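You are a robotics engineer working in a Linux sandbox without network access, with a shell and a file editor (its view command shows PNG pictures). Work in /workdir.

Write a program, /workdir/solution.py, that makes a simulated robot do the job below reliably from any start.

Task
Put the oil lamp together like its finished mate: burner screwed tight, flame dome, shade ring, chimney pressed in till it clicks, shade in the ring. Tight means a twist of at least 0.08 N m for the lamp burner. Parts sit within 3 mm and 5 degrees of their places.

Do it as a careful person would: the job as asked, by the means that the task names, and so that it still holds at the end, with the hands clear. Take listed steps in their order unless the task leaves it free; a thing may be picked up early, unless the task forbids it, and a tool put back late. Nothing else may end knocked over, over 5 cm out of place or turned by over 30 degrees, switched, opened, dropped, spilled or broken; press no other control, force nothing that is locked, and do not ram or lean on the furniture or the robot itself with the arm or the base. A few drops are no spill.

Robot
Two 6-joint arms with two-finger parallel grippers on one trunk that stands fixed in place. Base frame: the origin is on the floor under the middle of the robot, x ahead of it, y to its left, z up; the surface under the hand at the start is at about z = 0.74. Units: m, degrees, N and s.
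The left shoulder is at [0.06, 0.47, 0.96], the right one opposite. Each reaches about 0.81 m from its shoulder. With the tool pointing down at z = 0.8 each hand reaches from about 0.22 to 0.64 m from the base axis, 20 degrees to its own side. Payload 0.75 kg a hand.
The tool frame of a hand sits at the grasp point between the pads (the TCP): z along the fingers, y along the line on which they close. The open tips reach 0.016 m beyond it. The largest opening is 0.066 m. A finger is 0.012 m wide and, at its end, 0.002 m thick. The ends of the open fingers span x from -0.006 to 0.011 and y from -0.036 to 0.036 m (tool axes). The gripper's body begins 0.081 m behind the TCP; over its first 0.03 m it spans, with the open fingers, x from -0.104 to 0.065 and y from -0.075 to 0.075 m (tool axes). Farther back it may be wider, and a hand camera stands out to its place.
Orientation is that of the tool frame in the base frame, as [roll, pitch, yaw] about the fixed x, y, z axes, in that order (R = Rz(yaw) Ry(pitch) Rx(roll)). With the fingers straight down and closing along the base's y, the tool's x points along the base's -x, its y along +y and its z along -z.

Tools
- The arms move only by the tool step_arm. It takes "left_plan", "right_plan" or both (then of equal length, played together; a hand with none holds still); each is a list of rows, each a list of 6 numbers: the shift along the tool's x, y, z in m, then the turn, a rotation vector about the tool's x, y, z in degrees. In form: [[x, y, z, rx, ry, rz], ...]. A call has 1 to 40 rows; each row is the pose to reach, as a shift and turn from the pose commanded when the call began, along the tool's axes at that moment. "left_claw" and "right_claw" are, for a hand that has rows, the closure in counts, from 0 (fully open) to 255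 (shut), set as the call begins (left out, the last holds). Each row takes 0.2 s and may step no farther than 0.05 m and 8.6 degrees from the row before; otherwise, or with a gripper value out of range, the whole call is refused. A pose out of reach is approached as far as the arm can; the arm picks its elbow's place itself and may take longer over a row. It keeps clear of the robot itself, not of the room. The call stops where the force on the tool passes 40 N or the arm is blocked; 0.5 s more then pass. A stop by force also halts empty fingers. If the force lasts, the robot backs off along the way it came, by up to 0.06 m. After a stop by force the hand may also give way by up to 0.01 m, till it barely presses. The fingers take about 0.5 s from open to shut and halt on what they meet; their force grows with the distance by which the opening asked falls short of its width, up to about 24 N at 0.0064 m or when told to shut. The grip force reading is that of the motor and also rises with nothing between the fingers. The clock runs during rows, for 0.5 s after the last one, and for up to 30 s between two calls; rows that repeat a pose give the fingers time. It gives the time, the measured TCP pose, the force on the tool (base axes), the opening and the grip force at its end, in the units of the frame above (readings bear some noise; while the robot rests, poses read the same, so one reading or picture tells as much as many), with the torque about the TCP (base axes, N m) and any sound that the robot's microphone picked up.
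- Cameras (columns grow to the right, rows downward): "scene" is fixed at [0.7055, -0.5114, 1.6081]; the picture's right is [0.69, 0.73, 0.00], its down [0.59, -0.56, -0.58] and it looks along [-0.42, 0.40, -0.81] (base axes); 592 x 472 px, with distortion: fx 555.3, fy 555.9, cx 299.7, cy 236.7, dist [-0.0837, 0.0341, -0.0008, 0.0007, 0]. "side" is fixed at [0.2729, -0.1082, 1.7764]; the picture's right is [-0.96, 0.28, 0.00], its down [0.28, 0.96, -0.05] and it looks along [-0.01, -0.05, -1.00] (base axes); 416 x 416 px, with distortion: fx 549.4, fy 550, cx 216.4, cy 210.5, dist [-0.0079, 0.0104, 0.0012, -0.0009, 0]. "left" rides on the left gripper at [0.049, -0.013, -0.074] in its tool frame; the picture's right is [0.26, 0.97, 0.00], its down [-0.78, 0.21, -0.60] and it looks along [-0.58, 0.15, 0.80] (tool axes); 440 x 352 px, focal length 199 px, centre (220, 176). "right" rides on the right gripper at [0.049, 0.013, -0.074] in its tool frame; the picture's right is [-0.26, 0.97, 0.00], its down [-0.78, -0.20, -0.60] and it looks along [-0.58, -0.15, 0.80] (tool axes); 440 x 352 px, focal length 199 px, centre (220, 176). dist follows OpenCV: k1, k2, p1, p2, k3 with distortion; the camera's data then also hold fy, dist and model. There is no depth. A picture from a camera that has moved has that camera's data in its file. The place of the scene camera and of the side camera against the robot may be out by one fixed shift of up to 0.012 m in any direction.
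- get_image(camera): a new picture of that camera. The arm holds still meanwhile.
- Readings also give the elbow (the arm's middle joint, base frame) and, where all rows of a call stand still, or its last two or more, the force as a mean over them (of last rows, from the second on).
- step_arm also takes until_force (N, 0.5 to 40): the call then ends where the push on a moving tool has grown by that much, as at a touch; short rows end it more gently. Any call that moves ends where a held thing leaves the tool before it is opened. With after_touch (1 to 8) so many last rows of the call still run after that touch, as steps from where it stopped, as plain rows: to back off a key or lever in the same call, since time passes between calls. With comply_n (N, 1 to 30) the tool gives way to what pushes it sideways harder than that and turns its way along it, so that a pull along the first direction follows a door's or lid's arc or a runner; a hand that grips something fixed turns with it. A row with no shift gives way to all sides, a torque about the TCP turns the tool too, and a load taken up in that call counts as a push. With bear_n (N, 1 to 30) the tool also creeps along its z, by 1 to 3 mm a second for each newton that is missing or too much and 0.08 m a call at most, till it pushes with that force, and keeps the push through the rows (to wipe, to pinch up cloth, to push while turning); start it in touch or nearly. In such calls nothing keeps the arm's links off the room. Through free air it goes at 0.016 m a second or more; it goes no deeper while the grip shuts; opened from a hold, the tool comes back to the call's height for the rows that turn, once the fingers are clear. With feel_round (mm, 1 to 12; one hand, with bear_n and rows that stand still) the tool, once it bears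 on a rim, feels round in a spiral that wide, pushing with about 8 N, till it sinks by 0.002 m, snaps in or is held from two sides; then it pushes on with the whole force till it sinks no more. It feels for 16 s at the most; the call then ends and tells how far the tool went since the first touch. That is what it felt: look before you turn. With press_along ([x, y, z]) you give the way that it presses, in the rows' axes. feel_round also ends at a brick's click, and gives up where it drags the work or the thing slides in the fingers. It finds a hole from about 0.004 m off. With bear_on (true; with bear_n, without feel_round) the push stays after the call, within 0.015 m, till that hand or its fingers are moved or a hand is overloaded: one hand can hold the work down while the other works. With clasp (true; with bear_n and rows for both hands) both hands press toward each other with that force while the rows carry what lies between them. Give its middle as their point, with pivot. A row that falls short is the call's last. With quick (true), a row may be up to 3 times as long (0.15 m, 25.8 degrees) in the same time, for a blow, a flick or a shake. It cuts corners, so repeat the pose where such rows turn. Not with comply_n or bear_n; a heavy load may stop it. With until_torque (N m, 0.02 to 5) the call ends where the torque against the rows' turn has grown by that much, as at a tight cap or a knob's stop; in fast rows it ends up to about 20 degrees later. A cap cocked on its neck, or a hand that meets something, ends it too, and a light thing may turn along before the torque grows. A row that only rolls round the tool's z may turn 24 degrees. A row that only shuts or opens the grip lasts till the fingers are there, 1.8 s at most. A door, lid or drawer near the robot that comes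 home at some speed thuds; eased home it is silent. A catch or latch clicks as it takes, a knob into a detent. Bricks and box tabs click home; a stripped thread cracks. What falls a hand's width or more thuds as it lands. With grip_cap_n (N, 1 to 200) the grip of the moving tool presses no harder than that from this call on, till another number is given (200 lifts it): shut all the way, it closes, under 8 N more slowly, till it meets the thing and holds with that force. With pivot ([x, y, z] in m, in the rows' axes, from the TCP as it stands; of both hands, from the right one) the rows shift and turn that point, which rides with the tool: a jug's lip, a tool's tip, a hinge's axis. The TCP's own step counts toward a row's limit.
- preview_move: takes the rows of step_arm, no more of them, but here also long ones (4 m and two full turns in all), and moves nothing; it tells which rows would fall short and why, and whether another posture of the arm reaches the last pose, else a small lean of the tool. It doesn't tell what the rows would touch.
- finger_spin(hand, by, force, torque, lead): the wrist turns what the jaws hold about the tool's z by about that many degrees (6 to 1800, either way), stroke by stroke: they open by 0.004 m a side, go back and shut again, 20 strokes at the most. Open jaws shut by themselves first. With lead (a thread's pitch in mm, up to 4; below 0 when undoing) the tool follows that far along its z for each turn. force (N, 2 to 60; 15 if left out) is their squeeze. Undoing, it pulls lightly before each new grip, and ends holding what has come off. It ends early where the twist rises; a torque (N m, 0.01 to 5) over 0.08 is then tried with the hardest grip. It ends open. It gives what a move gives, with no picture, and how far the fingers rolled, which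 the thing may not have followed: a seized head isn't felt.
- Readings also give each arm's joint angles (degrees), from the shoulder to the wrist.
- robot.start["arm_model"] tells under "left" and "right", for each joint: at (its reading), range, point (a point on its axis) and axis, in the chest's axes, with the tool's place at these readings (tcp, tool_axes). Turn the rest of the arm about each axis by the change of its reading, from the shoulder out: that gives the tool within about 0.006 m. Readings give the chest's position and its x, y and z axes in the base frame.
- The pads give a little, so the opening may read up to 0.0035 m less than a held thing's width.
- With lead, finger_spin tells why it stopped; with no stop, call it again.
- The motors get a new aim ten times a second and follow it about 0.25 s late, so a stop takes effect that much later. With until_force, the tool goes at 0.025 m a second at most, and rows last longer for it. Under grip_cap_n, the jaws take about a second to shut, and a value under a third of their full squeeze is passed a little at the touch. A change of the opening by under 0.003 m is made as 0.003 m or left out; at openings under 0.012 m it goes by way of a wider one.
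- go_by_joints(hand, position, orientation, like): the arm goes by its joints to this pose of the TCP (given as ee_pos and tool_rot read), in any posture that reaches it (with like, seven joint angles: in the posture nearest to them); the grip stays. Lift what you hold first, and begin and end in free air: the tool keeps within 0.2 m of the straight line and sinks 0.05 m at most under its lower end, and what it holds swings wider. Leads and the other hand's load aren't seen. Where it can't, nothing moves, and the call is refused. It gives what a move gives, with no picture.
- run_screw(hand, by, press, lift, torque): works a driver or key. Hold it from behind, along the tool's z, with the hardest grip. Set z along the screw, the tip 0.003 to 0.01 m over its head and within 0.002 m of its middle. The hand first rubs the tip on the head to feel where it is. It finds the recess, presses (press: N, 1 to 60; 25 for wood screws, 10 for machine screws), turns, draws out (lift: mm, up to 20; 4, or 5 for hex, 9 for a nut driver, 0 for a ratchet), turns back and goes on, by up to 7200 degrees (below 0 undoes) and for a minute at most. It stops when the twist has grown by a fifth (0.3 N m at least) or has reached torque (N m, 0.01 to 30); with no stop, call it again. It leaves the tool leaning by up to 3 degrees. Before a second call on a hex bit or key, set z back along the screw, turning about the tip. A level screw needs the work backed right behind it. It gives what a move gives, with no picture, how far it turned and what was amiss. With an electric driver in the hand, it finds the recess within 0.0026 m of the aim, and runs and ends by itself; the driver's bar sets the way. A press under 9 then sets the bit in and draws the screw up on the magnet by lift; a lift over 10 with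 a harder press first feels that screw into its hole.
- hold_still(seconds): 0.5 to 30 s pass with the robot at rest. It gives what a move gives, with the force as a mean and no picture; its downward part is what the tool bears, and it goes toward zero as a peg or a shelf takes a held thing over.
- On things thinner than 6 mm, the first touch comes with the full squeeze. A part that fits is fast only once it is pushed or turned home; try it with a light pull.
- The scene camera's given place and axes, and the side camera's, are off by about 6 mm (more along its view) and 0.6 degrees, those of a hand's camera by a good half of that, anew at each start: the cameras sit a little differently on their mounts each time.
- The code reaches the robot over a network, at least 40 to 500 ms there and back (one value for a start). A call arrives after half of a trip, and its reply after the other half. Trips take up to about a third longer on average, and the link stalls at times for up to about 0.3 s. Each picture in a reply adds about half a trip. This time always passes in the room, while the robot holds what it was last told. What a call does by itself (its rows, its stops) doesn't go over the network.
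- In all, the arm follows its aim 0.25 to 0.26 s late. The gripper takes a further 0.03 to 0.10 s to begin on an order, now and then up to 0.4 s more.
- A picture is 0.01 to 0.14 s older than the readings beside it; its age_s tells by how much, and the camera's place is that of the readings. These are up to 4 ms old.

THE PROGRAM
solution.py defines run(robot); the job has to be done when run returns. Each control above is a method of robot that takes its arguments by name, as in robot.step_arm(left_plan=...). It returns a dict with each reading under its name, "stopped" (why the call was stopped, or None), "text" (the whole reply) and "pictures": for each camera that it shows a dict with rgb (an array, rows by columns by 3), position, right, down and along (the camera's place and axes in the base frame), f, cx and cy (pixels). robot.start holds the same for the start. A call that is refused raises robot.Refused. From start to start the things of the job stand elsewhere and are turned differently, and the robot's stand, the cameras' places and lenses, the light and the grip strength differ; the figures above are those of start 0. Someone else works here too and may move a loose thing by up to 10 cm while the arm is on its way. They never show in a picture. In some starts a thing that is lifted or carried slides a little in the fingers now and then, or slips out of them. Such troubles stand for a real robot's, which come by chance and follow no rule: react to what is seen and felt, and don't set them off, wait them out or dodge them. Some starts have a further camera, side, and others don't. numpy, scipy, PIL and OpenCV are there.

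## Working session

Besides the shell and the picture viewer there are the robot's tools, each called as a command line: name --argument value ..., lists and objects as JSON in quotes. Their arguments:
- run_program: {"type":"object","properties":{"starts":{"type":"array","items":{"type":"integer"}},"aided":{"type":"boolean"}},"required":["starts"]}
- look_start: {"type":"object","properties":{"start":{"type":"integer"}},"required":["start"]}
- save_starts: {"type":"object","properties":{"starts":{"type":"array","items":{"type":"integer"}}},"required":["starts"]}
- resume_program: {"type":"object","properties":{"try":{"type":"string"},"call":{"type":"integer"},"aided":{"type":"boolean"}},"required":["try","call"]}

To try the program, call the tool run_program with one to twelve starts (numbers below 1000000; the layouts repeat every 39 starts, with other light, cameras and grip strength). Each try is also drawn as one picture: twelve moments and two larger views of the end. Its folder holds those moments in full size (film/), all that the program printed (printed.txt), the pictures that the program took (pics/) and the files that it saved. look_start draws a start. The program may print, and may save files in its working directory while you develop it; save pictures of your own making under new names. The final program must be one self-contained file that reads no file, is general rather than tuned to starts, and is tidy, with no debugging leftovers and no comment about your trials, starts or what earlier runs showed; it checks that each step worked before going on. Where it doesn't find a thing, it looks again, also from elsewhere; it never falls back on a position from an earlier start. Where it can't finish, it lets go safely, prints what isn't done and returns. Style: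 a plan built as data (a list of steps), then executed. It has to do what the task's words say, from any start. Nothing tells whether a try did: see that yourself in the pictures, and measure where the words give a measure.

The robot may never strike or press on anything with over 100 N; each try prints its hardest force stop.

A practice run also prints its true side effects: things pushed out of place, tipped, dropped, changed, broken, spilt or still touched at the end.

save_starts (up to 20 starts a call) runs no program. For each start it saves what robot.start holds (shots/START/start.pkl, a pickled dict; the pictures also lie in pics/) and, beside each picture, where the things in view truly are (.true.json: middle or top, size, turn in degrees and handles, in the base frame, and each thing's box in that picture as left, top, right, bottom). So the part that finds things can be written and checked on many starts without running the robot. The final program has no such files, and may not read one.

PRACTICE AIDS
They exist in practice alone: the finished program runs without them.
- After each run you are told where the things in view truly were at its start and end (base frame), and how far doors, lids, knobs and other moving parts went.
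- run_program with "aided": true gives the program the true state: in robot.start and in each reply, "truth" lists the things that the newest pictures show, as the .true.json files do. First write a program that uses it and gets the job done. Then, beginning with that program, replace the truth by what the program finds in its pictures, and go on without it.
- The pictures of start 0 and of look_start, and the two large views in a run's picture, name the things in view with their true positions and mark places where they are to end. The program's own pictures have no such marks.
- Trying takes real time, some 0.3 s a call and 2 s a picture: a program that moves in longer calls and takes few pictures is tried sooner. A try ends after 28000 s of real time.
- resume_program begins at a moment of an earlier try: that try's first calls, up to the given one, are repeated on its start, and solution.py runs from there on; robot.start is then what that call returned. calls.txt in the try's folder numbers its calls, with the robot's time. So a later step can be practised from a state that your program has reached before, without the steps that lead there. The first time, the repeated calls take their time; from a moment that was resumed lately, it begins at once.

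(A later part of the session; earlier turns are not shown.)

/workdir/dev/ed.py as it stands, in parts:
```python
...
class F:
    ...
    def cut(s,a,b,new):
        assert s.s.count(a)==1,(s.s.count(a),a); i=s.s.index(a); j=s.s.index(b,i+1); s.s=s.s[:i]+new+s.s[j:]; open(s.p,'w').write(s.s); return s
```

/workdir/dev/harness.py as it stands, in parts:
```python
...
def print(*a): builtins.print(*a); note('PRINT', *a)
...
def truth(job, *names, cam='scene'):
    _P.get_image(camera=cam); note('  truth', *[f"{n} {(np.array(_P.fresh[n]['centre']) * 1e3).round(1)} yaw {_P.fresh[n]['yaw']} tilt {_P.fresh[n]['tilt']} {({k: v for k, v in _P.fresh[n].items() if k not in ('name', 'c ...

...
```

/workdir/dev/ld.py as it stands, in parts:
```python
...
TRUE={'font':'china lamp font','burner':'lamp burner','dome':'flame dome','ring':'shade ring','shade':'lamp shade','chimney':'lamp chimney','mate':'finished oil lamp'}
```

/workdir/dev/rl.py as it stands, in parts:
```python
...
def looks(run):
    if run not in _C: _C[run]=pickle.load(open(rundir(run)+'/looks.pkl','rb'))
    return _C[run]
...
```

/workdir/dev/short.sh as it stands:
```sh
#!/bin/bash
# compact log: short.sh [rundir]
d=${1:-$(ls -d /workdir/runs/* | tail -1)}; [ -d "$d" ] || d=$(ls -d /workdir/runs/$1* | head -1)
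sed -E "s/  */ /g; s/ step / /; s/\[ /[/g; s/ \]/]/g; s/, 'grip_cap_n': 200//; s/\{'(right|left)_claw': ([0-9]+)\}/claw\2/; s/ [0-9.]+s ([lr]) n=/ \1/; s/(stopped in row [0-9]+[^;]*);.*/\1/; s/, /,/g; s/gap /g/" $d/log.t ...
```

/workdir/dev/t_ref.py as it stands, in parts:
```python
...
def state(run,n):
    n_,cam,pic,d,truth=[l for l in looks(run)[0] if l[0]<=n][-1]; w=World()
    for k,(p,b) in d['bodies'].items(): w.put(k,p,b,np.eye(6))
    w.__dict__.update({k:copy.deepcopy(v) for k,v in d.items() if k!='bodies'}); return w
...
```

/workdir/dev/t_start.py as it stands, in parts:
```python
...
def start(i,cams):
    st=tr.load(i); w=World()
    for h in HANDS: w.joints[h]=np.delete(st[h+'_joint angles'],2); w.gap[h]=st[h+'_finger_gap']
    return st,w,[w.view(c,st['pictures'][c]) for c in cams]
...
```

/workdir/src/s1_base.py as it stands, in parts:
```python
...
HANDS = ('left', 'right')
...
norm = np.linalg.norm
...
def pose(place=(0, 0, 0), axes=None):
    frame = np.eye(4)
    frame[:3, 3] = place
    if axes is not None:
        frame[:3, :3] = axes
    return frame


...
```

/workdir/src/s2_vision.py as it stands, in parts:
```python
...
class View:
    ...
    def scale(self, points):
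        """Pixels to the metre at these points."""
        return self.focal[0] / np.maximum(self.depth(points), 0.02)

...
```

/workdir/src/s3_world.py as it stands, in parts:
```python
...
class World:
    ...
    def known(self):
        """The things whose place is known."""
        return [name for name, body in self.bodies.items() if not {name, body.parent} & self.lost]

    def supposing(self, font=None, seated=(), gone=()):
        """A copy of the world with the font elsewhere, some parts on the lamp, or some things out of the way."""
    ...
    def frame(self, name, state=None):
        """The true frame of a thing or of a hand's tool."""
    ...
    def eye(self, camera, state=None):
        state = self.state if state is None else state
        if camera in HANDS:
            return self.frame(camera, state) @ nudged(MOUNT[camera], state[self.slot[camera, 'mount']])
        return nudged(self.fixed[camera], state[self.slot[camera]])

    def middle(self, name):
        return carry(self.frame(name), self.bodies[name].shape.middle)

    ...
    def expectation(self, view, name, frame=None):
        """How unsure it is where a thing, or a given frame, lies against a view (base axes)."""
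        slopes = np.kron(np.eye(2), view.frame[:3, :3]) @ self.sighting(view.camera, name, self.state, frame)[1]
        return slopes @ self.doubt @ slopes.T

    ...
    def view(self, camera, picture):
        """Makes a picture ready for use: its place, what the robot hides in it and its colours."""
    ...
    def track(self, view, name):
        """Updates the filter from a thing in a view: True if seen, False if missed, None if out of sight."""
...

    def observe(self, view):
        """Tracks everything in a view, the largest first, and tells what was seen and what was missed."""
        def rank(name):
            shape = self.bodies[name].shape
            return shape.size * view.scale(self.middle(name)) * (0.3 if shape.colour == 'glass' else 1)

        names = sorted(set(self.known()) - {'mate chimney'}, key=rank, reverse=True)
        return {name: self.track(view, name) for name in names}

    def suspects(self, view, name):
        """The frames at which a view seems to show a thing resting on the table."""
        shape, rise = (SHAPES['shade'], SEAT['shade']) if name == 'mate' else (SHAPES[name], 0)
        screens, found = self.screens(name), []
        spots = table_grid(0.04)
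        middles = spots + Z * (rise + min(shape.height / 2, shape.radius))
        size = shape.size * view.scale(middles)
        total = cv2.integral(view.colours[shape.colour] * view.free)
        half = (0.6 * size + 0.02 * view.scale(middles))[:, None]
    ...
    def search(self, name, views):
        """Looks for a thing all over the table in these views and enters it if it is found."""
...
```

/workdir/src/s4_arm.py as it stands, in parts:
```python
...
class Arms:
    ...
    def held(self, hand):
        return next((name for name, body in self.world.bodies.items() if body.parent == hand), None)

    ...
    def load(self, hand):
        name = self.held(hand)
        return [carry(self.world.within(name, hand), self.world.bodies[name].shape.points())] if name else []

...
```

```bash
cd /workdir; dev/short.sh 029_start33 | grep -E "search|>>|PRINT|STEP|MARK" | cut -c1-200 | head -70; cat runs/029_start33/printed.txt | head -30; ls runs/029_start33
```

```text
STEP find the parts
search mate ['scene','side'] True [0.54 0.28 -1.36] [0.79,-0.108,0.788]
search shade ['scene','side'] True [1.29 1.28 -0.46] [0.605,-0.306,0.775]
search font ['scene','side'] True [1.13 1.13 -0.43] [0.53,-0.155,0.788]
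search burner ['scene','side'] True [1.25 1.24 0.19] [0.409,-0.069,0.76]
search dome ['scene','side'] True [0.84 0.83 0.01] [0.425,0.036,0.753]
search ring ['scene','side'] True [0.92 0.92] [0.522,0.083,0.744]
search chimney ['scene','side'] True [0.96 0.95 0.33] [0.643,-0.017,0.76]
MARK None 6
STEP stand the font within reach
>> move font
>> pick font ('right',3.86,10,[34.0,39.0,60.0,-1.0,71.0,7.0])
>> set_down right font None
>> leave right font None
MARK font 26
STEP screw the burner tight
>> pick burner ('right',0.39,0,[49.0,46.0,63.0,0.0,71.0,6.0])
>> pick burner ('right',0.33,0,[49.0,46.0,63.0,-0.0,71.0,-0.0])
>> align right burner 0.011
MARK offered burner 44
>> sink right burner 0.005
>> regrip right
>> leave right burner font 0.022700730300839755
>> regrip right
>> leave right burner font 0.007545698453988319
>> regrip right
>> leave right burner font 0.008092310088843827
>> regrip right
>> leave right burner font 0.008828731948332554
>> leave right burner font
MARK burner 93
STEP set the flame dome on the burner
>> pick dome ('right',0.52,20,[54.0,50.0,56.0,1.0,54.0,-3.0])
>> align right dome 0.021
MARK offered dome 111
>> sink right dome 0
>> leave right dome font
MARK dome 116
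STEP set the shade ring on the burner
>> pick ring ('left',1.49,20,[40.0,46.0,66.0,-0.0,48.0,0.0])
>> pick ring ('left',1.61,20,[41.0,47.0,65.0,-6.0,49.0,17.0])
>> set_down left ring
>> leave left ring None
>> pick ring ('right',0.32,20,[56.0,38.0,81.0,2.0,41.0,-5.0])
>> align right ring 0.025
MARK offered ring 159
>> sink right ring 0
>> leave right ring font
MARK ring 164
STEP press the chimney in till it clicks
PRINT Trouble when I came to press the chimney in till it clicks: there is no way to take the chimney.
>> recover
PRINT Trouble when I came to press the chimney in till it clicks: there is no way to take the chimney.
>> recover
PRINT Trouble when I came to press the chimney in till it clicks: there is no way to take the chimney.
>> recover
PRINT Trouble when I came to press the chimney in till it clicks: there is no way to take the chimney.
>> recover
PRINT Trouble when I came to press the chimney in till it clicks: there is no way to take the chimney.
>> recover
PRINT Trouble when I came to press the chimney in till it clicks: there is no way to take the chimney.
>> recover
PRINT Trouble when I came to press the chimney in till it clicks: there is no way to take the chimney.
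STEP put everything down
>> recover
MARK None 171
PRINT Not done: press the chimney in till it clicks; set the shade in the ring; clear the hands and check the lamp.
Trouble when I came to press the chimney in till it clicks: there is no way to take the chimney.
Trouble when I came to press the chimney in till it clicks: there is no way to take the chimney.
Trouble when I came to press the chimney in till it clicks: there is no way to take the chimney.
Trouble when I came to press the chimney in till it clicks: there is no way to take the chimney.
Trouble when I came to press the chimney in till it clicks: there is no way to take the chimney.
Trouble when I came to press the chimney in till it clicks: there is no way to take the chimney.
Trouble when I came to press the chimney in till it clicks: there is no way to take the chimney.
Not done: press the chimney in till it clicks; set the shade in the ring; clear the hands and check the lamp.
calls.txt
film
film.png
log.txt
looks.pkl
mark_111.pkl
mark_116.pkl
mark_159.pkl
mark_164.pkl
mark_171.pkl
mark_26.pkl
mark_44.pkl
mark_6.pkl
mark_93.pkl
pics
printed.txt
solution.py
```

```bash
cd /workdir; cat > dev/mv.py <<'E'
import pickle,glob,numpy as np,sys
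for d in sorted(glob.glob('/workdir/runs/0[2-9]*')):
    try: looks,calls=pickle.load(open(d+'/looks.pkl','rb'))
    except Exception as e: continue
    last={}; held=set()
    for n,name,k,r in calls:
        for t in r.get('truth',[]):
            c=np.array(t['centre']); nm=t['name']
            if 'left_ee_pos' in r: tcp=[np.array(r[h+'_ee_pos']) for h in('left','right') if r[h+'_finger_force']>10]
            if any(np.linalg.norm(p-c)<0.08 for p in tcp) or c[2]>0.8 and 'finished' not in nm: held.add(nm)
            if nm in last and nm not in held and np.linalg.norm(c-last[nm][1])>0.008: print(d[-12:],last[nm][0],n,nm,last[nm][1],c,(c-last[nm][1]).round(3)[:2],last[nm][2],t.get('yaw'))
            last[nm]=(n,c,t.get('yaw'))
E
python3 dev/mv.py
```

```text
s/023_start2 173 174 lamp chimney [0.509 0.011 0.759] [0.488 0.014 0.76 ] [-0.021  0.003] -63.0 161.0
s/023_start2 213 214 china lamp font [ 0.304 -0.114  0.788] [ 0.311 -0.101  0.788] [0.007 0.013] 29.0 29.0
s/025_start2 283 284 china lamp font [ 0.299 -0.124  0.793] [ 0.303 -0.119  0.788] [0.004 0.005] 28.0 27.0
s/027_start6 89 90 flame dome [ 0.385 -0.303  0.753] [ 0.401 -0.363  0.753] [ 0.016 -0.06 ] 75.0 75.0
s/027_start8 18 19 lamp chimney [ 0.416 -0.089  0.76 ] [ 0.439 -0.112  0.76 ] [ 0.023 -0.023] 38.0 -40.0
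s/027_start8 113 114 shade ring [0.43  0.066 0.744] [0.477 0.01  0.744] [ 0.047 -0.056] 109.0 108.0
s/029_start1 7 8 lamp burner [ 0.32797261 -0.04952264  0.76      ] [0.30785148 0.00779039 0.76      ] [-0.02   0.057] 174.0 166.0
s/029_start1 9 10 lamp burner [0.30687185 0.01187524 0.76      ] [0.30189074 0.02696044 0.76      ] [-0.005  0.015] 167.0 168.0
/029_start11 8 9 china lamp font [ 0.503 -0.01   0.788] [ 0.537 -0.049  0.788] [ 0.034 -0.039] -90.0 -93.0
/029_start11 9 10 china lamp font [ 0.537 -0.049  0.788] [ 0.549 -0.063  0.788] [ 0.012 -0.014] -93.0 -93.0
/029_start11 9 10 lamp chimney [ 0.563 -0.142  0.76 ] [ 0.556 -0.155  0.76 ] [-0.007 -0.013] -33.0 -109.0
/029_start11 10 11 lamp chimney [ 0.556 -0.155  0.76 ] [ 0.549 -0.17   0.76 ] [-0.007 -0.015] -109.0 -111.0
/029_start11 62 63 lamp chimney [ 0.548 -0.173  0.759] [ 0.546 -0.181  0.76 ] [-0.002 -0.008] -111.0 -111.0
/029_start11 63 64 lamp chimney [ 0.546 -0.181  0.76 ] [ 0.541 -0.203  0.76 ] [-0.005 -0.022] -111.0 111.0
s/029_start8 18 19 lamp chimney [ 0.416 -0.089  0.76 ] [ 0.437 -0.111  0.76 ] [ 0.021 -0.022] 38.0 -40.0
s/029_start8 121 122 shade ring [0.43  0.066 0.744] [0.474 0.036 0.744] [ 0.044 -0.03 ] 109.0 108.0
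```

```bash
cd /workdir/dev; cat t_start.py ld.py tr.py ed.py rl.py; nproc
```

```text
from ld import *
globals().update(load('s1_base.py','s2_vision.py','s3_world.py'))
import tr
np.set_printoptions(linewidth=200,suppress=True,precision=1)
def start(i,cams):
    st=tr.load(i); w=World()
    for h in HANDS: w.joints[h]=np.delete(st[h+'_joint angles'],2); w.gap[h]=st[h+'_finger_gap']
    return st,w,[w.view(c,st['pictures'][c]) for c in cams]
if __name__=='__main__':
  cams=sys.argv[1].split(',')
  for i in eval(sys.argv[2]):
    t0=time.time(); st,w,V=start(i,cams); T=tr.truth(i); o=[]
    for n in('mate','shade','font','ring','burner','dome','chimney'):
        ok=w.search(n,V); t=T.get(TRUE[n]); ev=sorted([e for e,f in w.options],reverse=True)
        if not ok: o.append(f'{n} ---({ev[0] if ev else 0:.2f})'); continue
        e=norm(w.middle(n)[:2]-t['centre'][:2])*1e3 if t else -1
        far=[x for x,f in w.options if norm(f[:2,3]-w.frame(n)[:2,3])>0.045]
        o.append(f'{n[:2]} {e:.0f}{"!!" if e>22 else ""}({ev[0]:.2f}/{max(far,default=0):.2f})')
    print(i,' '.join(o),f'{time.time()-t0:.1f}s',flush=True)
import sys,pickle,time; sys.path.insert(0,'/workdir/dev')
def load(*mods):
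    g={'__name__':'sol'}; import types; m=types.ModuleType('sol'); sys.modules['sol']=m
    for f in mods: exec(compile(open('/workdir/src/'+f).read(),f,'exec'),m.__dict__)
    return {k:v for k,v in m.__dict__.items() if not k.startswith('__')}
TRUE={'font':'china lamp font','burner':'lamp burner','dome':'flame dome','ring':'shade ring','shade':'lamp shade','chimney':'lamp chimney','mate':'finished oil lamp'}
import json,glob,pickle,numpy as np
def load(i): return pickle.load(open(f'/workdir/shots/{i}/start.pkl','rb'))
def truth(i):
    th={}
    for f in glob.glob(f'/workdir/shots/{i}/pics/*.true.json'):
        for t in json.load(open(f))['things']: th[t['name']]=t
    return th
"""small editing helper"""
class F:
    def __init__(s,n):
        import glob; s.p=n if '/' in n else glob.glob(f'/workdir/src/s{n}*')[0]; s.s=open(s.p).read()
    def rep(s,a,b):
        assert s.s.count(a)==1,(s.s.count(a),a); s.s=s.s.replace(a,b); open(s.p,'w').write(s.s); return s
    def cut(s,a,b,new):
        assert s.s.count(a)==1,(s.s.count(a),a); i=s.s.index(a); j=s.s.index(b,i+1); s.s=s.s[:i]+new+s.s[j:]; open(s.p,'w').write(s.s); return s
"""rl.py run call[:name[:half_mm]] ...   replays looks offline and draws them"""
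from ld import *
globals().update(load('s1_base.py','s2_vision.py','s3_world.py'))
from viz import *
import glob
np.set_printoptions(linewidth=200,suppress=True,precision=2)
def rundir(r): return glob.glob(f'/workdir/runs/{r}*')[0]
_C={}
def looks(run):
    if run not in _C: _C[run]=pickle.load(open(rundir(run)+'/looks.pkl','rb'))
    return _C[run]
def get(run,n):
    n_,cam,pic,d,truth=[l for l in looks(run)[0] if l[0]==n][0]; w=World()
    for k,(p,b) in d['bodies'].items(): w.put(k,p,b,np.eye(6))
    import copy; w.__dict__.update({k:copy.deepcopy(v) for k,v in d.items() if k!='bodies'})
    ns=[c[0] for c in looks(run)[1] if c[1]=='get_image']; fs=sorted(glob.glob(rundir(run)+'/pics/*.png'),key=lambda s:int(s.split('/')[-1].split('_')[0])); f=fs[len(fs)-len(ns)+ns.index(n)]; assert cam in f.split('/')[-1]
    pic=dict(pic,rgb=cv2.imread(f)[...,::-1]); return w,w.view(cam,pic),truth
def draw(run,n,name=None,half=None,size=440,observe=True,lines=True,cls=None):
    w,v,truth=get(run,n)
    if observe: res=w.observe(v)
    else: res={}
    L=[(v.outline(b.shape,w.frame(k),w.screens(k),2),(0,0,255) if res.get(k) else (255,0,255)) for k,b in w.bodies.items() if v.depth(w.middle(k))>0.03 and lines]
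    flip=v.camera in HANDS; img=None if cls is None else v.colours[cls]*(0.5+0.5*v.free)+0.2*(1-v.free)
    if name is None: im=overlay(v,L,None,size/v.image.shape[1],flip=flip,img=img)
    else:
        m=w.middle(name); u=v.project(m); r=(half/1000 if half else w.bodies[name].shape.size*1.5)*v.scale(m); im=overlay(v,L,np.r_[u-r,u+r],size/2/r,flip=flip,img=img)
    cv2.putText(im,f'{run} #{n}',(3,14),0,0.45,(255,255,0),1); return im
if __name__=='__main__':
    run=sys.argv[1]; ims=[]; size=440; cols=3
    for a in sys.argv[2:]:
        if a[0]=='s': size=int(a[1:]); continue
        if a[0]=='c': cols=int(a[1:]); continue
        if a[0]=='r': run=a[1:]; continue
        raw=a.endswith('-'); pre=a.endswith('<'); cls=a.split('=')[1] if '=' in a else None; a=a.split('=')[0].rstrip('-<').split(':')
        ims.append(draw(run,int(a[0]),a[1] if len(a)>1 else None,float(a[2]) if len(a)>2 else None,size,not pre,not raw,cls))
    grid(ims,min(cols,len(ims)),'/workdir/out/g.png')
2
```

```bash
cd /workdir/dev; python3 - <<'E'
from ed import F
F('3').cut('''    def observe(self, view):''','''    def suspects(''','''    def observe(self, view, *but):
        """Tracks everything in a view, the largest first, and tells what was seen and what was missed."""
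        def rank(name):
            shape = self.bodies[name].shape
            return shape.size * view.scale(self.middle(name)) * (0.3 if shape.colour == 'glass' else 1)

        names = sorted(set(self.known()) - {'mate chimney', *but}, key=rank, reverse=True)
        return {name: self.track(view, name) for name in names}

    def anchor(self, view):
        """Takes in the first view of a hand's camera, starting from the thing with which the most others agree."""
        most, best = 0, self
        for name in self.known():
            world, own = self.supposing(), copy.copy(view)
            if world.track(own, name):
                votes = sum({True: 1, None: 0, False: -0.3}[found] for found in world.observe(own, name).values())
                if votes > most:
                    most, best = votes, world
        self.state, self.doubt = best.state, best.doubt
        return most

''')
E
cat > t_anc.py <<'E'
from t_start import *
for i in eval(sys.argv[1]):
    t0=time.time(); st=tr.load(i); st,w,V=start(i,[c for c in('scene','side') if c in st['pictures']]); T=tr.truth(i)
    for n in('mate','shade','font','ring','burner','dome','chimney'):
        ok=w.search(n,V); t=T.get(TRUE[n])
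        if ok and t and norm(w.middle(n)[:2]-t['centre'][:2])>0.025: w.lost.add(n)
    o=[]; t0=time.time()
    for h in HANDS:
        v=w.view(h,st['pictures'][h]); w2=w.supposing(); import copy; r2=w2.observe(copy.copy(v)); m=w.anchor(v)
        v.frame=w.eye(h); r=w.supposing().observe(v)
        sd=[]
        for q in([40,50,55,0,70,0],[20,20,100,0,50,0]):
            w3=w.supposing(); w3.joints=dict(w.joints); w3.drift_at=dict(w.drift_at); w3.joints[h]=np.array(q,float); w3.finger_fits=dict.fromkeys(HANDS,9); v3=w3.view(h,st['pictures'][h])
            n=w.known()[-1]; fr=w3.frame(h)@pose([0,0,0.06]); w3.bodies['x']=None; del w3.bodies['x']
            e=w3.expectation(v3,None,fr); sd.append(np.sqrt(np.linalg.eigvalsh(e[:3,:3])[-1])*1e3)
        o.append(f"{h[0]} votes {m:.1f} seq {sum(x is True for x in r2.values())}/{sum(x is False for x in r2.values())} d{norm(w2.eye(h)[:3,3]-w.eye(h)[:3,3])*1e3:.0f} miss {[n[:6] for n in r if r[n] is False]} off {np.degrees(w.state[w.slot[h,'joints']])} sd {np.round(sd)}")
    print(i,len(w.known()),' | '.join(o),f'{time.time()-t0:.1f}s',flush=True)
E
(python3 t_anc.py "range(0,20)" > ../out/a1.txt & python3 t_anc.py "range(20,40)" > ../out/a2.txt; wait); cat ../out/a1.txt ../out/a2.txt
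```

```text
0 9 l votes 6.0 seq 6/0 d4 miss [] off [-0.5 -0.2 -0.2  2.1 -0.9  0. ] sd [6. 5.] | r votes 4.0 seq 5/0 d0 miss [] off [-0.9 -0.  -0.1  0.1 -0.4  0.8] sd [7. 5.] 6.2s
1 9 l votes 2.0 seq 3/0 d0 miss [] off [-0.8 -0.   0.   2.3 -0.3  3.9] sd [6. 5.] | r votes 5.0 seq 6/0 d2 miss [] off [-1.  -0.3 -0.1  3.8 -0.7 -6.9] sd [6. 5.] 4.3s
2 9 l votes 5.0 seq 6/0 d0 miss [] off [-0.1 -0.2  0.   0.5  1.3 -1.3] sd [6. 5.] | r votes 4.0 seq 5/0 d0 miss [] off [ 0.4  0.1  0.1 -1.9  0.7  2.2] sd [7. 5.] 2.9s
3 9 l votes 5.0 seq 6/0 d2 miss [] off [-0.6 -0.3 -0.1  1.3  0.5 -0.3] sd [6. 5.] | r votes 4.0 seq 5/0 d0 miss [] off [ 1.   0.  -0.1 -1.7  0.3 -1.2] sd [8. 6.] 3.1s
4 8 l votes 3.0 seq 3/0 d2 miss [] off [-0.4  0.1  0.1 -2.3  0.3  1.3] sd [7. 6.] | r votes 5.0 seq 6/0 d0 miss [] off [-0.8  0.2 -0.1  0.   0.6  1.5] sd [7. 5.] 3.2s
5 6 l votes 2.0 seq 3/0 d0 miss [] off [ 2.5  0.  -0.  -4.1 -0.3  5. ] sd [6. 5.] | r votes 4.0 seq 5/0 d0 miss [] off [-0.3 -0.3  0.2  2.4  2.   2.7] sd [7. 5.] 4.0s
6 9 l votes 6.0 seq 7/0 d1 miss [] off [-0.2 -0.1 -0.1  0.5  0.2  1.6] sd [6. 5.] | r votes 4.0 seq 5/0 d0 miss [] off [-1.  -0.1  0.1  3.  -0.7  0.7] sd [8. 6.] 6.0s
7 9 l votes 3.0 seq 4/0 d5 miss [] off [ 1.7 -0.4 -0.3 -3.6 -0.4  0.3] sd [6. 5.] | r votes 3.0 seq 4/0 d0 miss [] off [ 0.2 -0.2  0.1  1.6  1.4  3. ] sd [7. 5.] 4.0s
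8 9 l votes 5.0 seq 5/0 d0 miss [] off [-0.9 -0.3 -0.1  2.5  0.7 -1.3] sd [6. 5.] | r votes 7.0 seq 8/0 d0 miss [] off [-0.9 -0.1 -0.1  2.1  0.4  0.2] sd [6. 5.] 6.6s
9 9 l votes 5.0 seq 6/0 d1 miss [] off [ 0.6 -0.  -0.1 -3.2  0.4 -0.8] sd [6. 5.] | r votes 5.0 seq 6/0 d0 miss [] off [-0.1  0.  -0.  -0.9  0.5  2.2] sd [6. 5.] 3.8s
10 9 l votes 4.0 seq 5/0 d1 miss [] off [-0.3 -0.2 -0.  -2.   0.3 -0.7] sd [7. 6.] | r votes 6.0 seq 7/0 d1 miss [] off [ 0.2  0.1 -0.1  1.  -2.1  6.1] sd [5. 4.] 5.7s
11 9 l votes 2.0 seq 2/0 d1 miss [] off [-0.8 -0.2 -0.  -2.4  1.   0.8] sd [8. 7.] | r votes 0.0 seq 0/0 d0 miss [] off [0. 0. 0. 0. 0. 0.] sd [18. 14.] 0.6s
12 9 l votes 6.0 seq 7/0 d0 miss [] off [-0.8 -0.1 -0.   0.8  0.2 -0. ] sd [6. 5.] | r votes 5.0 seq 6/0 d1 miss [] off [ 0.3  0.3  0.1 -1.8 -0.2 -4.4] sd [6. 5.] 6.2s
13 9 l votes 5.0 seq 6/0 d0 miss [] off [-0.2 -0.2 -0.1  1.5 -0.3 -1.2] sd [7. 5.] | r votes 6.0 seq 7/0 d0 miss [] off [ 0.3  0.2 -0.1 -2.   0.3  2.2] sd [6. 5.] 5.6s
14 9 l votes 4.0 seq 5/0 d0 miss [] off [ 0.4  0.2  0.1 -1.4  0.8  2. ] sd [6. 5.] | r votes 5.0 seq 6/0 d0 miss [] off [-0.6 -0.3 -0.1  2.3  0.   1.1] sd [6. 5.] 5.0s
15 9 l votes 2.0 seq 3/0 d0 miss [] off [ 0.4 -0.  -0.  -1.  -0.1  0.9] sd [8. 6.] | r votes 5.0 seq 6/0 d1 miss [] off [ 0.5 -0.1 -0.1 -1.2 -0.6 -0.5] sd [6. 5.] 3.6s
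16 9 l votes 6.0 seq 7/0 d0 miss [] off [ 0.8 -0.3  0.  -2.  -0.3 -0.9] sd [6. 5.] | r votes 6.0 seq 7/0 d0 miss [] off [ 0.9  0.3  0.2 -0.4  0.2 -1.8] sd [7. 5.] 4.2s
17 9 l votes 5.0 seq 6/0 d2 miss [] off [ 0.3 -0.3 -0.2  3.8 -1.3  4.6] sd [6. 5.] | r votes 4.0 seq 5/0 d0 miss [] off [-0.2 -0.4  0.2  1.2 -1.9  1.4] sd [6. 5.] 2.7s
18 9 l votes 4.0 seq 5/0 d1 miss [] off [ 1.7  0.  -0.2 -2.8 -1.3  2.4] sd [6. 5.] | r votes 3.0 seq 4/0 d0 miss [] off [-0.5  0.1  0.3 -1.3  1.5 -1.3] sd [7. 5.] 4.5s
19 9 l votes 2.0 seq 3/0 d0 miss [] off [ 0.4 -0.1 -0.1 -1.7 -0.6 -1.3] sd [7. 6.] | r votes 6.0 seq 7/0 d0 miss [] off [-1.5  0.2  0.2  2.7  1.6 -0.8] sd [6. 5.] 3.0s
20 9 l votes 6.0 seq 7/0 d0 miss [] off [-0.1  0.3  0.2  0.9  1.1  1.3] sd [6. 5.] | r votes 6.0 seq 7/0 d1 miss [] off [ 0.5 -0.1  0.2 -0.9 -0.  -2. ] sd [6. 5.] 5.8s
21 9 l votes 5.0 seq 6/0 d1 miss [] off [-0.2  0.1 -0.2 -0.5  0.8 -1.4] sd [6. 5.] | r votes 2.0 seq 3/0 d0 miss [] off [ 0.1  0.  -0.1 -1.7 -0.1  1.4] sd [6. 5.] 3.9s
22 9 l votes 3.0 seq 4/0 d0 miss [] off [ 0.4 -0.2 -0.1  1.4 -0.5  1.1] sd [6. 5.] | r votes 5.0 seq 6/0 d0 miss [] off [-0.4 -0.2  0.1 -1.1  0.6  1.8] sd [6. 5.] 5.1s
23 9 l votes 6.0 seq 6/0 d2 miss [] off [-0.8 -0.2 -0.1  1.7 -0.  -2.4] sd [6. 5.] | r votes 6.0 seq 7/0 d0 miss [] off [ 0.5 -0.1 -0.1 -0.2 -1.4 -0.3] sd [6. 5.] 4.9s
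24 9 l votes 4.0 seq 5/0 d0 miss [] off [ 0.3 -0.1  0.   0.8  0.9 -0.5] sd [6. 5.] | r votes 6.0 seq 7/0 d0 miss [] off [ 0.4 -0.2  0.2 -1.4  0.7 -0.2] sd [6. 5.] 4.4s
25 9 l votes 3.0 seq 4/0 d0 miss [] off [-1.1 -0.3 -0.1  4.7  0.9  3.3] sd [6. 5.] | r votes 6.0 seq 7/0 d0 miss [] off [ 0.2  0.2  0.2 -0.6  1.2 -2.7] sd [6. 5.] 4.0s
26 9 l votes 2.7 seq 4/1 d0 miss ['ring'] off [ 0.1 -0.2  0.  -1.4  1.  -0.9] sd [6. 5.] | r votes 7.0 seq 7/0 d0 miss [] off [-0.4  0.1  0.   2.4  0.4  1.2] sd [6. 5.] 5.1s
27 9 l votes 4.0 seq 5/0 d1 miss [] off [ 1.6 -0.4 -0.1 -1.4 -0.2  2. ] sd [7. 5.] | r votes 5.0 seq 6/0 d0 miss [] off [ 0.3 -0.3  0.2  0.7  0.5  2.1] sd [5. 4.] 5.2s
28 9 l votes 2.0 seq 3/0 d0 miss [] off [ 0.5 -0.3 -0.2  2.3 -1.6  1. ] sd [6. 5.] | r votes 6.0 seq 7/0 d1 miss [] off [ 1.9 -0.1  0.1 -2.2 -0.7 -1.7] sd [6. 5.] 5.5s
29 9 l votes 2.0 seq 3/0 d0 miss [] off [ 0.6 -0.   0.1 -3.5  0.6  0.7] sd [6. 5.] | r votes 6.0 seq 7/0 d1 miss [] off [ 2.3  0.3  0.1 -5.4 -0.3 -2.7] sd [8. 6.] 4.9s
30 6 l votes 4.0 seq 5/0 d0 miss [] off [ 0.3 -0.2  0.  -1.8 -0.9 -3.6] sd [6. 5.] | r votes 5.0 seq 6/0 d0 miss [] off [-0.8 -0.1 -0.1  4.  -0.8 -3.1] sd [6. 5.] 4.2s
31 9 l votes 5.0 seq 6/0 d1 miss [] off [ 1.4 -0.1 -0.1 -1.8 -0.6  1.3] sd [6. 5.] | r votes 7.0 seq 8/0 d1 miss [] off [ 0.3 -0.3 -0.1  1.  -0.1  3.4] sd [6. 5.] 5.0s
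32 9 l votes 2.0 seq 3/0 d0 miss [] off [ 1.4 -0.  -0.1 -4.6 -0.2 -2.5] sd [8. 6.] | r votes 6.0 seq 6/0 d1 miss [] off [-0.5  0.2  0.3  2.3  1.   0.3] sd [6. 5.] 2.8s
33 9 l votes 3.0 seq 4/0 d0 miss [] off [ 0.9 -0.2 -0.  -3.5  0.9 -0.2] sd [6. 5.] | r votes 6.0 seq 7/0 d0 miss [] off [-0.5 -0.3 -0.   2.9 -0.5  1.7] sd [6. 5.] 6.4s
34 9 l votes 4.0 seq 5/0 d0 miss [] off [0.7 0.  0.2 0.2 1.2 1.7] sd [6. 5.] | r votes 5.0 seq 6/0 d0 miss [] off [ 0.  -0.4  0.1  0.7 -0.2  0.8] sd [6. 5.] 5.5s
35 9 l votes 2.0 seq 2/1 d2 miss [] off [-0.3 -0.1 -0.   0.2  1.7 -0.4] sd [7. 6.] | r votes 7.0 seq 8/0 d2 miss [] off [-0.7 -0.1 -0.4 -0.4  0.4 -0.8] sd [7. 5.] 4.9s
36 9 l votes 5.0 seq 6/0 d1 miss [] off [-0.7 -0.4 -0.1  1.9 -1.9 -1.2] sd [6. 5.] | r votes 5.0 seq 6/0 d0 miss [] off [-0.3  0.3 -0.1 -0.6 -0.8  0.7] sd [6. 5.] 5.6s
37 9 l votes 1.0 seq 2/0 d0 miss [] off [ 1.3  0.1 -0.1 -3.2 -0.5  0.6] sd [6. 5.] | r votes 4.0 seq 5/0 d0 miss [] off [-0.4  0.1  0.1  0.6 -0.   0.2] sd [7. 5.] 4.2s
38 9 l votes 6.0 seq 7/0 d0 miss [] off [ 1.3 -0.1 -0.1  0.6 -0.8  1.6] sd [6. 5.] | r votes 4.0 seq 5/0 d0 miss [] off [-1.  -0.3  0.1  1.8 -0.3 -1.3] sd [7. 5.] 3.5s
39 6 l votes 2.0 seq 3/0 d0 miss [] off [-0.1 -0.8 -0.1  2.6  1.   1.4] sd [6. 5.] | r votes 5.0 seq 6/0 d0 miss [] off [ 0.6 -0.2 -0.   0.6 -0.   2.2] sd [8. 6.] 4.3s
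```

```bash
cd /workdir/dev; python3 - <<'E'
import tr,cv2,numpy as np
st=tr.load(11); ims=[cv2.resize(st['pictures'][c]['rgb'][...,::-1],(550,440)) for c in ('scene','left','right')]
cv2.imwrite('/workdir/out/g.png',np.hstack(ims)); print(st['right_ee_pos'],st['right_tool_rot'],st['right_joint angles'])
for i in range(40):
    s=tr.load(i); print(i,np.round(s['right_ee_pos'],2),np.round(s['left_ee_pos'],2),end='; ')
E
```

```text
[0.2119, -0.6865, 0.9901] [179.8, -0.3, -179.7] [-54.9, -15.9, 0.0, 120.4, -0.2, 75.9, -55.1]
0 [ 0.34 -0.3   1.06] [ 0.35 -0.    0.99]; 1 [ 0.32 -0.15  1.03] [0.34 0.1  0.99]; 2 [ 0.34 -0.24  1.07] [0.28 0.05 1.05]; 3 [ 0.34 -0.44  1.12] [ 0.28 -0.04  0.99]; 4 [ 0.34 -0.24  1.02] [0.34 0.11 1.01]; 5 [ 0.26 -0.13  1.08] [0.34 0.09 0.99]; 6 [ 0.31 -0.38  1.03] [ 0.29 -0.03  0.99]; 7 [ 0.34 -0.24  1.08] [0.35 0.06 1.01]; 8 [ 0.35 -0.23  1.06] [0.34 0.1  1.02]; 9 [ 0.33 -0.12  1.05] [0.27 0.09 1.06]; 10 [ 0.34 -0.09  1.03] [0.31 0.16 1.08]; 11 [ 0.21 -0.69  0.99] [0.31 0.18 1.1 ]; 12 [ 0.31 -0.17  1.09] [0.28 0.09 1.06]; 13 [ 0.35 -0.22  1.04] [0.28 0.07 1.05]; 14 [ 0.36 -0.22  1.06] [0.34 0.09 0.99]; 15 [ 0.33 -0.12  0.99] [0.31 0.17 1.09]; 16 [ 0.3  -0.19  1.09] [0.34 0.11 1.04]; 17 [ 0.39 -0.26  1.02] [0.28 0.06 1.07]; 18 [ 0.4  -0.36  1.07] [0.29 0.01 1.04]; 19 [ 0.27 -0.09  1.06] [0.36 0.21 1.05]; 20 [ 0.27 -0.11  1.08] [0.34 0.08 1.02]; 21 [ 0.4  -0.21  0.99] [0.37 0.19 0.99]; 22 [ 0.37 -0.19  1.03] [0.33 0.13 0.99]; 23 [ 0.31 -0.16  1.08] [0.28 0.08 1.07]; 24 [ 0.3  -0.18  1.09] [0.34 0.11 1.05]; 25 [ 0.32 -0.14  1.06] [0.33 0.11 0.99]; 26 [ 0.36 -0.2   1.02] [0.28 0.06 1.06]; 27 [ 0.37 -0.18  0.99] [0.32 0.14 0.99]; 28 [ 0.34 -0.24  1.03] [0.35 0.03 0.99]; 29 [ 0.31 -0.32  1.06] [0.35 0.02 0.99]; 30 [ 0.31 -0.18  1.06] [0.34 0.09 0.99];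 31 [ 0.26 -0.12  1.08] [0.34 0.1  1.04]; 32 [ 0.28 -0.06  1.05] [0.35 0.23 1.04]; 33 [ 0.35 -0.22  1.02] [0.33 0.12 0.99]; 34 [ 0.34 -0.24  1.03] [0.35 0.07 1.02]; 35 [ 0.34 -0.24  1.08] [0.34 0.1  1.04]; 36 [ 0.35 -0.24  1.08] [0.34 0.11 0.99]; 37 [ 0.37 -0.31  1.06] [0.35 0.04 0.99]; 38 [ 0.39 -0.32  1.04] [0.35 0.07 1.02]; 39 [ 0.31 -0.29  1.11] [0.35 0.05 0.99]; 
```

View /workdir/out/g.png

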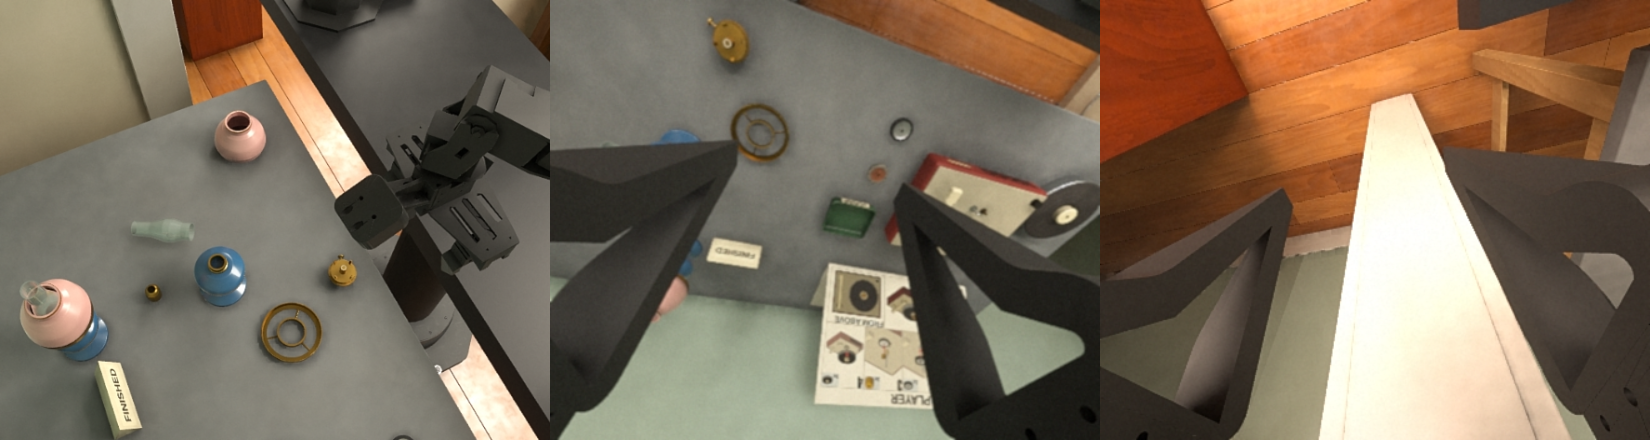

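```bash
cd /workdir; for s in 1 8; do echo "=== $s"; dev/short.sh 029_start$s\$ >/dev/null 2>&1; sed -E "s/  */ /g; s/ step / /; s/\[ /[/g; s/ \]/]/g; s/\{'(right|left)_claw': ([0-9]+)\}/claw\2/; s/ [0-9.]+s ([lr]) n=/ \1/; s/(stopped in row [0-9]+[^;]*);.*/\1/; s/, /,/g; s/gap /g/" runs/029_start$s/log.txt | grep -B22 -A14 -m1 "burner is not between" | cut -c1-220; done
```

```text
=== 1
fingers right True [0.14 -0.97 1.63]
#9 look right fo:0.97/0.4/4 bu!:0.00/1.0/-1 ri:0.91/0.7/10 | err fo[1.7 1.1 0.] ri[2.8 0.6 0.5]
#10 look scene ms:0.79/0.9/1 ma:0.92/0.7/0 fo:0.90/1.0/0 ri:0.92/1.0/1 sh:0.96/1.0/0 bu!:0.00/0.8/-1 ch:0.85/1.0/0 do:0.96/1.0/0 | err fo[1.8 1.2 0.] do[2.6 0.9 0.5] ri[2.5 0.8 0.5] sh[2.6 1.1 0.6] ch[3.2 3. 0.2]
#11 look side ms:0.97/0.7/1 ma:0.91/0.6/0 fo:1.00/1.0/1 sh:0.98/1.0/1 ri:0.94/1.0/0 do:0.83/1.0/0 ch:0.87/1.0/1 | err fo[1.6 1.2 0.] do[2.5 1. 0.5] ri[2.3 0.9 0.5] sh[2.5 1.3 0.6] ch[2.7 2.7 0.2]
search burner ['right','scene','side'] True [1.05 0.9 -0.1] [0.303,0.024,0.76]
turn burner 1.0 0.15 -71 168.0
>> pick burner ('right',0.42,0,[64.0,50.0,56.0,0.0,74.0,-1.0])
#12 r3 claw0 [331.8 -51.8 825.7] g66.0 F [-5.6,-8.8,1.9] [-0.01,0.01,0.02]
#13 r14 [310. 25.2 827.4] g66.0 F [-1.4,-3.4,3.6] [-0.12,0.01,0.0]
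#14 look right bu:0.63/0.4/3 fo:0.93/0.2/1 bu:0.94/1.0/13 | err fo[2.8 0.4 -0.] bu[4.7 -1.1 -0.]
#15 r7 [305.7 25.8 799.5] g66.0 F [-4.9,-10.9,3.2] [-0.26,0.17,0.0]
#16 r5 [306.5 28.2 800.5] g66.0 F [-2.8,-5.9,2.6] [-0.27,0.19,-0.02]
 settle [-0.56 -1.42 -1.41] [-0.4 0.03 -0.17] q [64. 52. 56. -0. 72. -0.]
#17 look right bu:0.88/1.0/2 | err bu[4.6 -1. -0.]
#18 r4 [306.1 29.6 799.6] g66.0 F [-3.8,-5.5,2.8] [-0.28,0.04,-0.01]
 settle [-0.34 -0.64 -2.23] [-0.09 0.19 -0.54] q [64. 52. 56. 0. 72. -0.]
#19 look right bu:0.84/1.0/1 | err bu[4.5 -1.3 -0.]
#20 r7 [306.2 30.4 763.] g66.0 F [-3.9,-6.2,5.8] [-0.27,0.23,-0.04]
#21 r2 [306.2 30.2 760.8] g66.0 F [0.6,2.0,3.8] [-0.22,0.16,-0.1]
 settle [0.22 0.3 0.24] [0.17 -0.01 -0.01] q [64. 56. 57. 0. 67. -0.]
#22 look right bu:0.78/1.0/7 | err bu[3.4 0.7 -0.]
#23 r3 claw255 [306.3 30.1 759.3] g55.8 F [-5.5,-9.7,3.9] [0.35,-0.07,-0.02]
PRINT Trouble when I came to screw the burner tight: the burner is not between the fingers.
>> recover
#24 r3 claw31 [306.1 29.2 757.8] g57.8 F [1.3,1.5,2.5] [-0.18,0.14,-0.04]
#25 r8 [306.6 28.9 807.7] g57.8 F [4.1,8.2,-5.8] [0.2,-0.01,0.0]
#26 look right | err
search burner ['right'] True [0.62] [0.311,0.025,0.76]
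>> pick burner ('right',0.42,0,[63.0,50.0,55.0,-0.0,75.0,7.0])
#27 r3 claw0 [306.5 28.7 810.2] g65.8 F [0.9,1.6,-4.8] [0.16,0.0,-0.02]
#28 r2 [314.3 27.4 824.8] g65.8 F [0.4,1.7,-6.6] [0.16,-0.16,0.08]
#29 look right fo:0.94/0.3/1 bu:0.93/1.0/1 | err fo[2.3 0.3 -0.] bu[3.1 -0.2 -0.]
turn burner 0.35 0.03 176 174.0
>> pick burner ('right',0.48,0,[63.0,50.0,55.0,-0.0,75.0,22.0])
#30 r3 claw0 [314.4 27.5 825.9] g65.8 F [2.8,5.8,-4.8] [0.01,-0.09,0.05]
#31 r3 [313.8 27.6 824.] g65.8 F [-8.2,-16.7,1.0] [0.3,-0.05,0.0]
#32 look right fo:0.95/0.2/0 bu:0.91/1.0/2 ri:0.93/0.6/3 | err fo[2.4 0.5 -0.] ri[2.7 0.8 0.5] bu[3.1 0.5 0.]
=== 8
STEP stand the font within reach
MARK font 6
STEP screw the burner tight
>> pick burner ('right',0.46,0,[39.0,29.0,94.0,-0.0,57.0,6.0])
#7 r3 claw0 [219.9 -469.8 1021.4] g65.9 F [2.4,0.9,1.5] [0.06,0.07,-0.02]
#8 r25 [408.7 -185. 828.2] g65.9 F [-7.0,-5.3,1.2] [0.03,-0.1,0.02]
fingers right True [-0.7 -1.82 0.67]
#9 look right ma:0.94/1.0/4 bu:0.92/1.0/2 ch:0.80/0.4/2 | err bu[-9. 7.9 0.] ch[-9.6 7.5 0.2]
turn burner 0.15 0.0 3 -24.0
>> pick burner ('right',0.34,0,[39.0,30.0,93.0,-0.0,57.0,6.0])
#10 r3 claw0 [408.8 -185. 828.1] g65.9 F [-5.0,-3.5,1.5] [-0.08,0.01,0.04]
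#11 r1 [422.8 -193.3 827.4] g65.9 F [-8.5,-6.8,1.7] [0.19,-0.15,-0.06]
#12 look right ma:0.95/1.0/0 bu:0.94/1.0/4 ch:0.81/0.4/1 | err bu[-8.6 8.3 0.] ch[-9. 7.5 0.1]
#13 r6 [423.3 -191.8 803.8] g65.9 F [0.7,1.0,4.2] [-0.17,0.26,-0.05]
 settle [0.84 -0.31 0.13] [0.09 -0.17 -0.17] q [39. 33. 93. -0. 54. 6.]
#14 look right bu:0.92/1.0/3 ma:0.96/0.9/1 ch:0.73/0.4/2 | err bu[-8.8 8.3 0.] ch[-9.1 7.6 0.1]
#15 r8 [421.7 -191.1 763.7] g65.9 F [-0.5,0.1,4.0] [-0.14,0.25,-0.05]
 settle [-0.04 -0.05 1.19] [-0.03 -0.06 0.28] q [39. 37. 94. -0. 49. 5.]
#16 look right bu:0.81/1.0/1 ma:0.94/0.6/1 | err bu[-8.9 8. 0.]
#17 r3 claw255 [421.4 -191. 762.8] g45.5 F [-2.4,-3.8,3.0] [0.21,-0.21,-0.03]
#18 look right bu:0.91/0.7/0 ma:0.92/0.6/1 | err bu[-8.8 7.6 0.2]t0.9/1
#19 r8 [421.8 -191.4 801.4] g0.0 F [-3.4,-3.4,-0.2] [0.2,-0.19,-0.01] stopped in row 6 (right hand): the held thing left the tool
PRINT Trouble when I came to screw the burner tight: the burner is not between the fingers.
>> recover
#20 r3 claw31 [422. -191.5 801.5] g58.1 F [-2.2,-1.4,-0.5] [0.16,-0.13,0.01]
#21 r8 [425.5 -188.1 860.2] g58.1 F [3.7,2.9,-5.7] [0.05,-0.05,0.05]
#22 look right ms:0.74/0.3/9 ma:0.73/1.0/13 ch!:0.00/0.5/-1 | err
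search burner ['right'] True [0.65 0. -0.01] [0.405,-0.195,0.76]
>> pick burner ('right',0.33,0,[39.0,29.0,95.0,-0.0,56.0,1.0])
#23 r3 claw0 [426.5 -187.4 862.1] g65.9 F [8.3,7.6,-3.2] [-0.27,0.19,-0.01]
#24 44.6s go_b r n=0 [426.5 -187.8 862.2] g65.9 F [-0.2,-0.9,-1.5] [0.13,-0.07,-0.04]
#25 r2 [418. -195.5 830.5] g65.9 F [2.5,0.8,4.6] [-0.11,0.21,-0.06]
#26 look right ma:0.92/1.0/4 bu:0.93/1.0/3 | err bu[-9.4 7.5 0.]
turn burner 0.48 0.03 -158 -159.0
>> pick burner ('right',0.31,0,[38.0,29.0,95.0,-0.0,56.0,1.0])
#27 r3 claw0 [417.6 -195.8 830.] g65.9 F [1.5,2.1,4.0] [-0.16,0.19,-0.01]
#28 r1 [419.1 -198.9 829.2] g65.9 F [-0.4,0.3,2.9] [0.02,0.1,-0.07]
```

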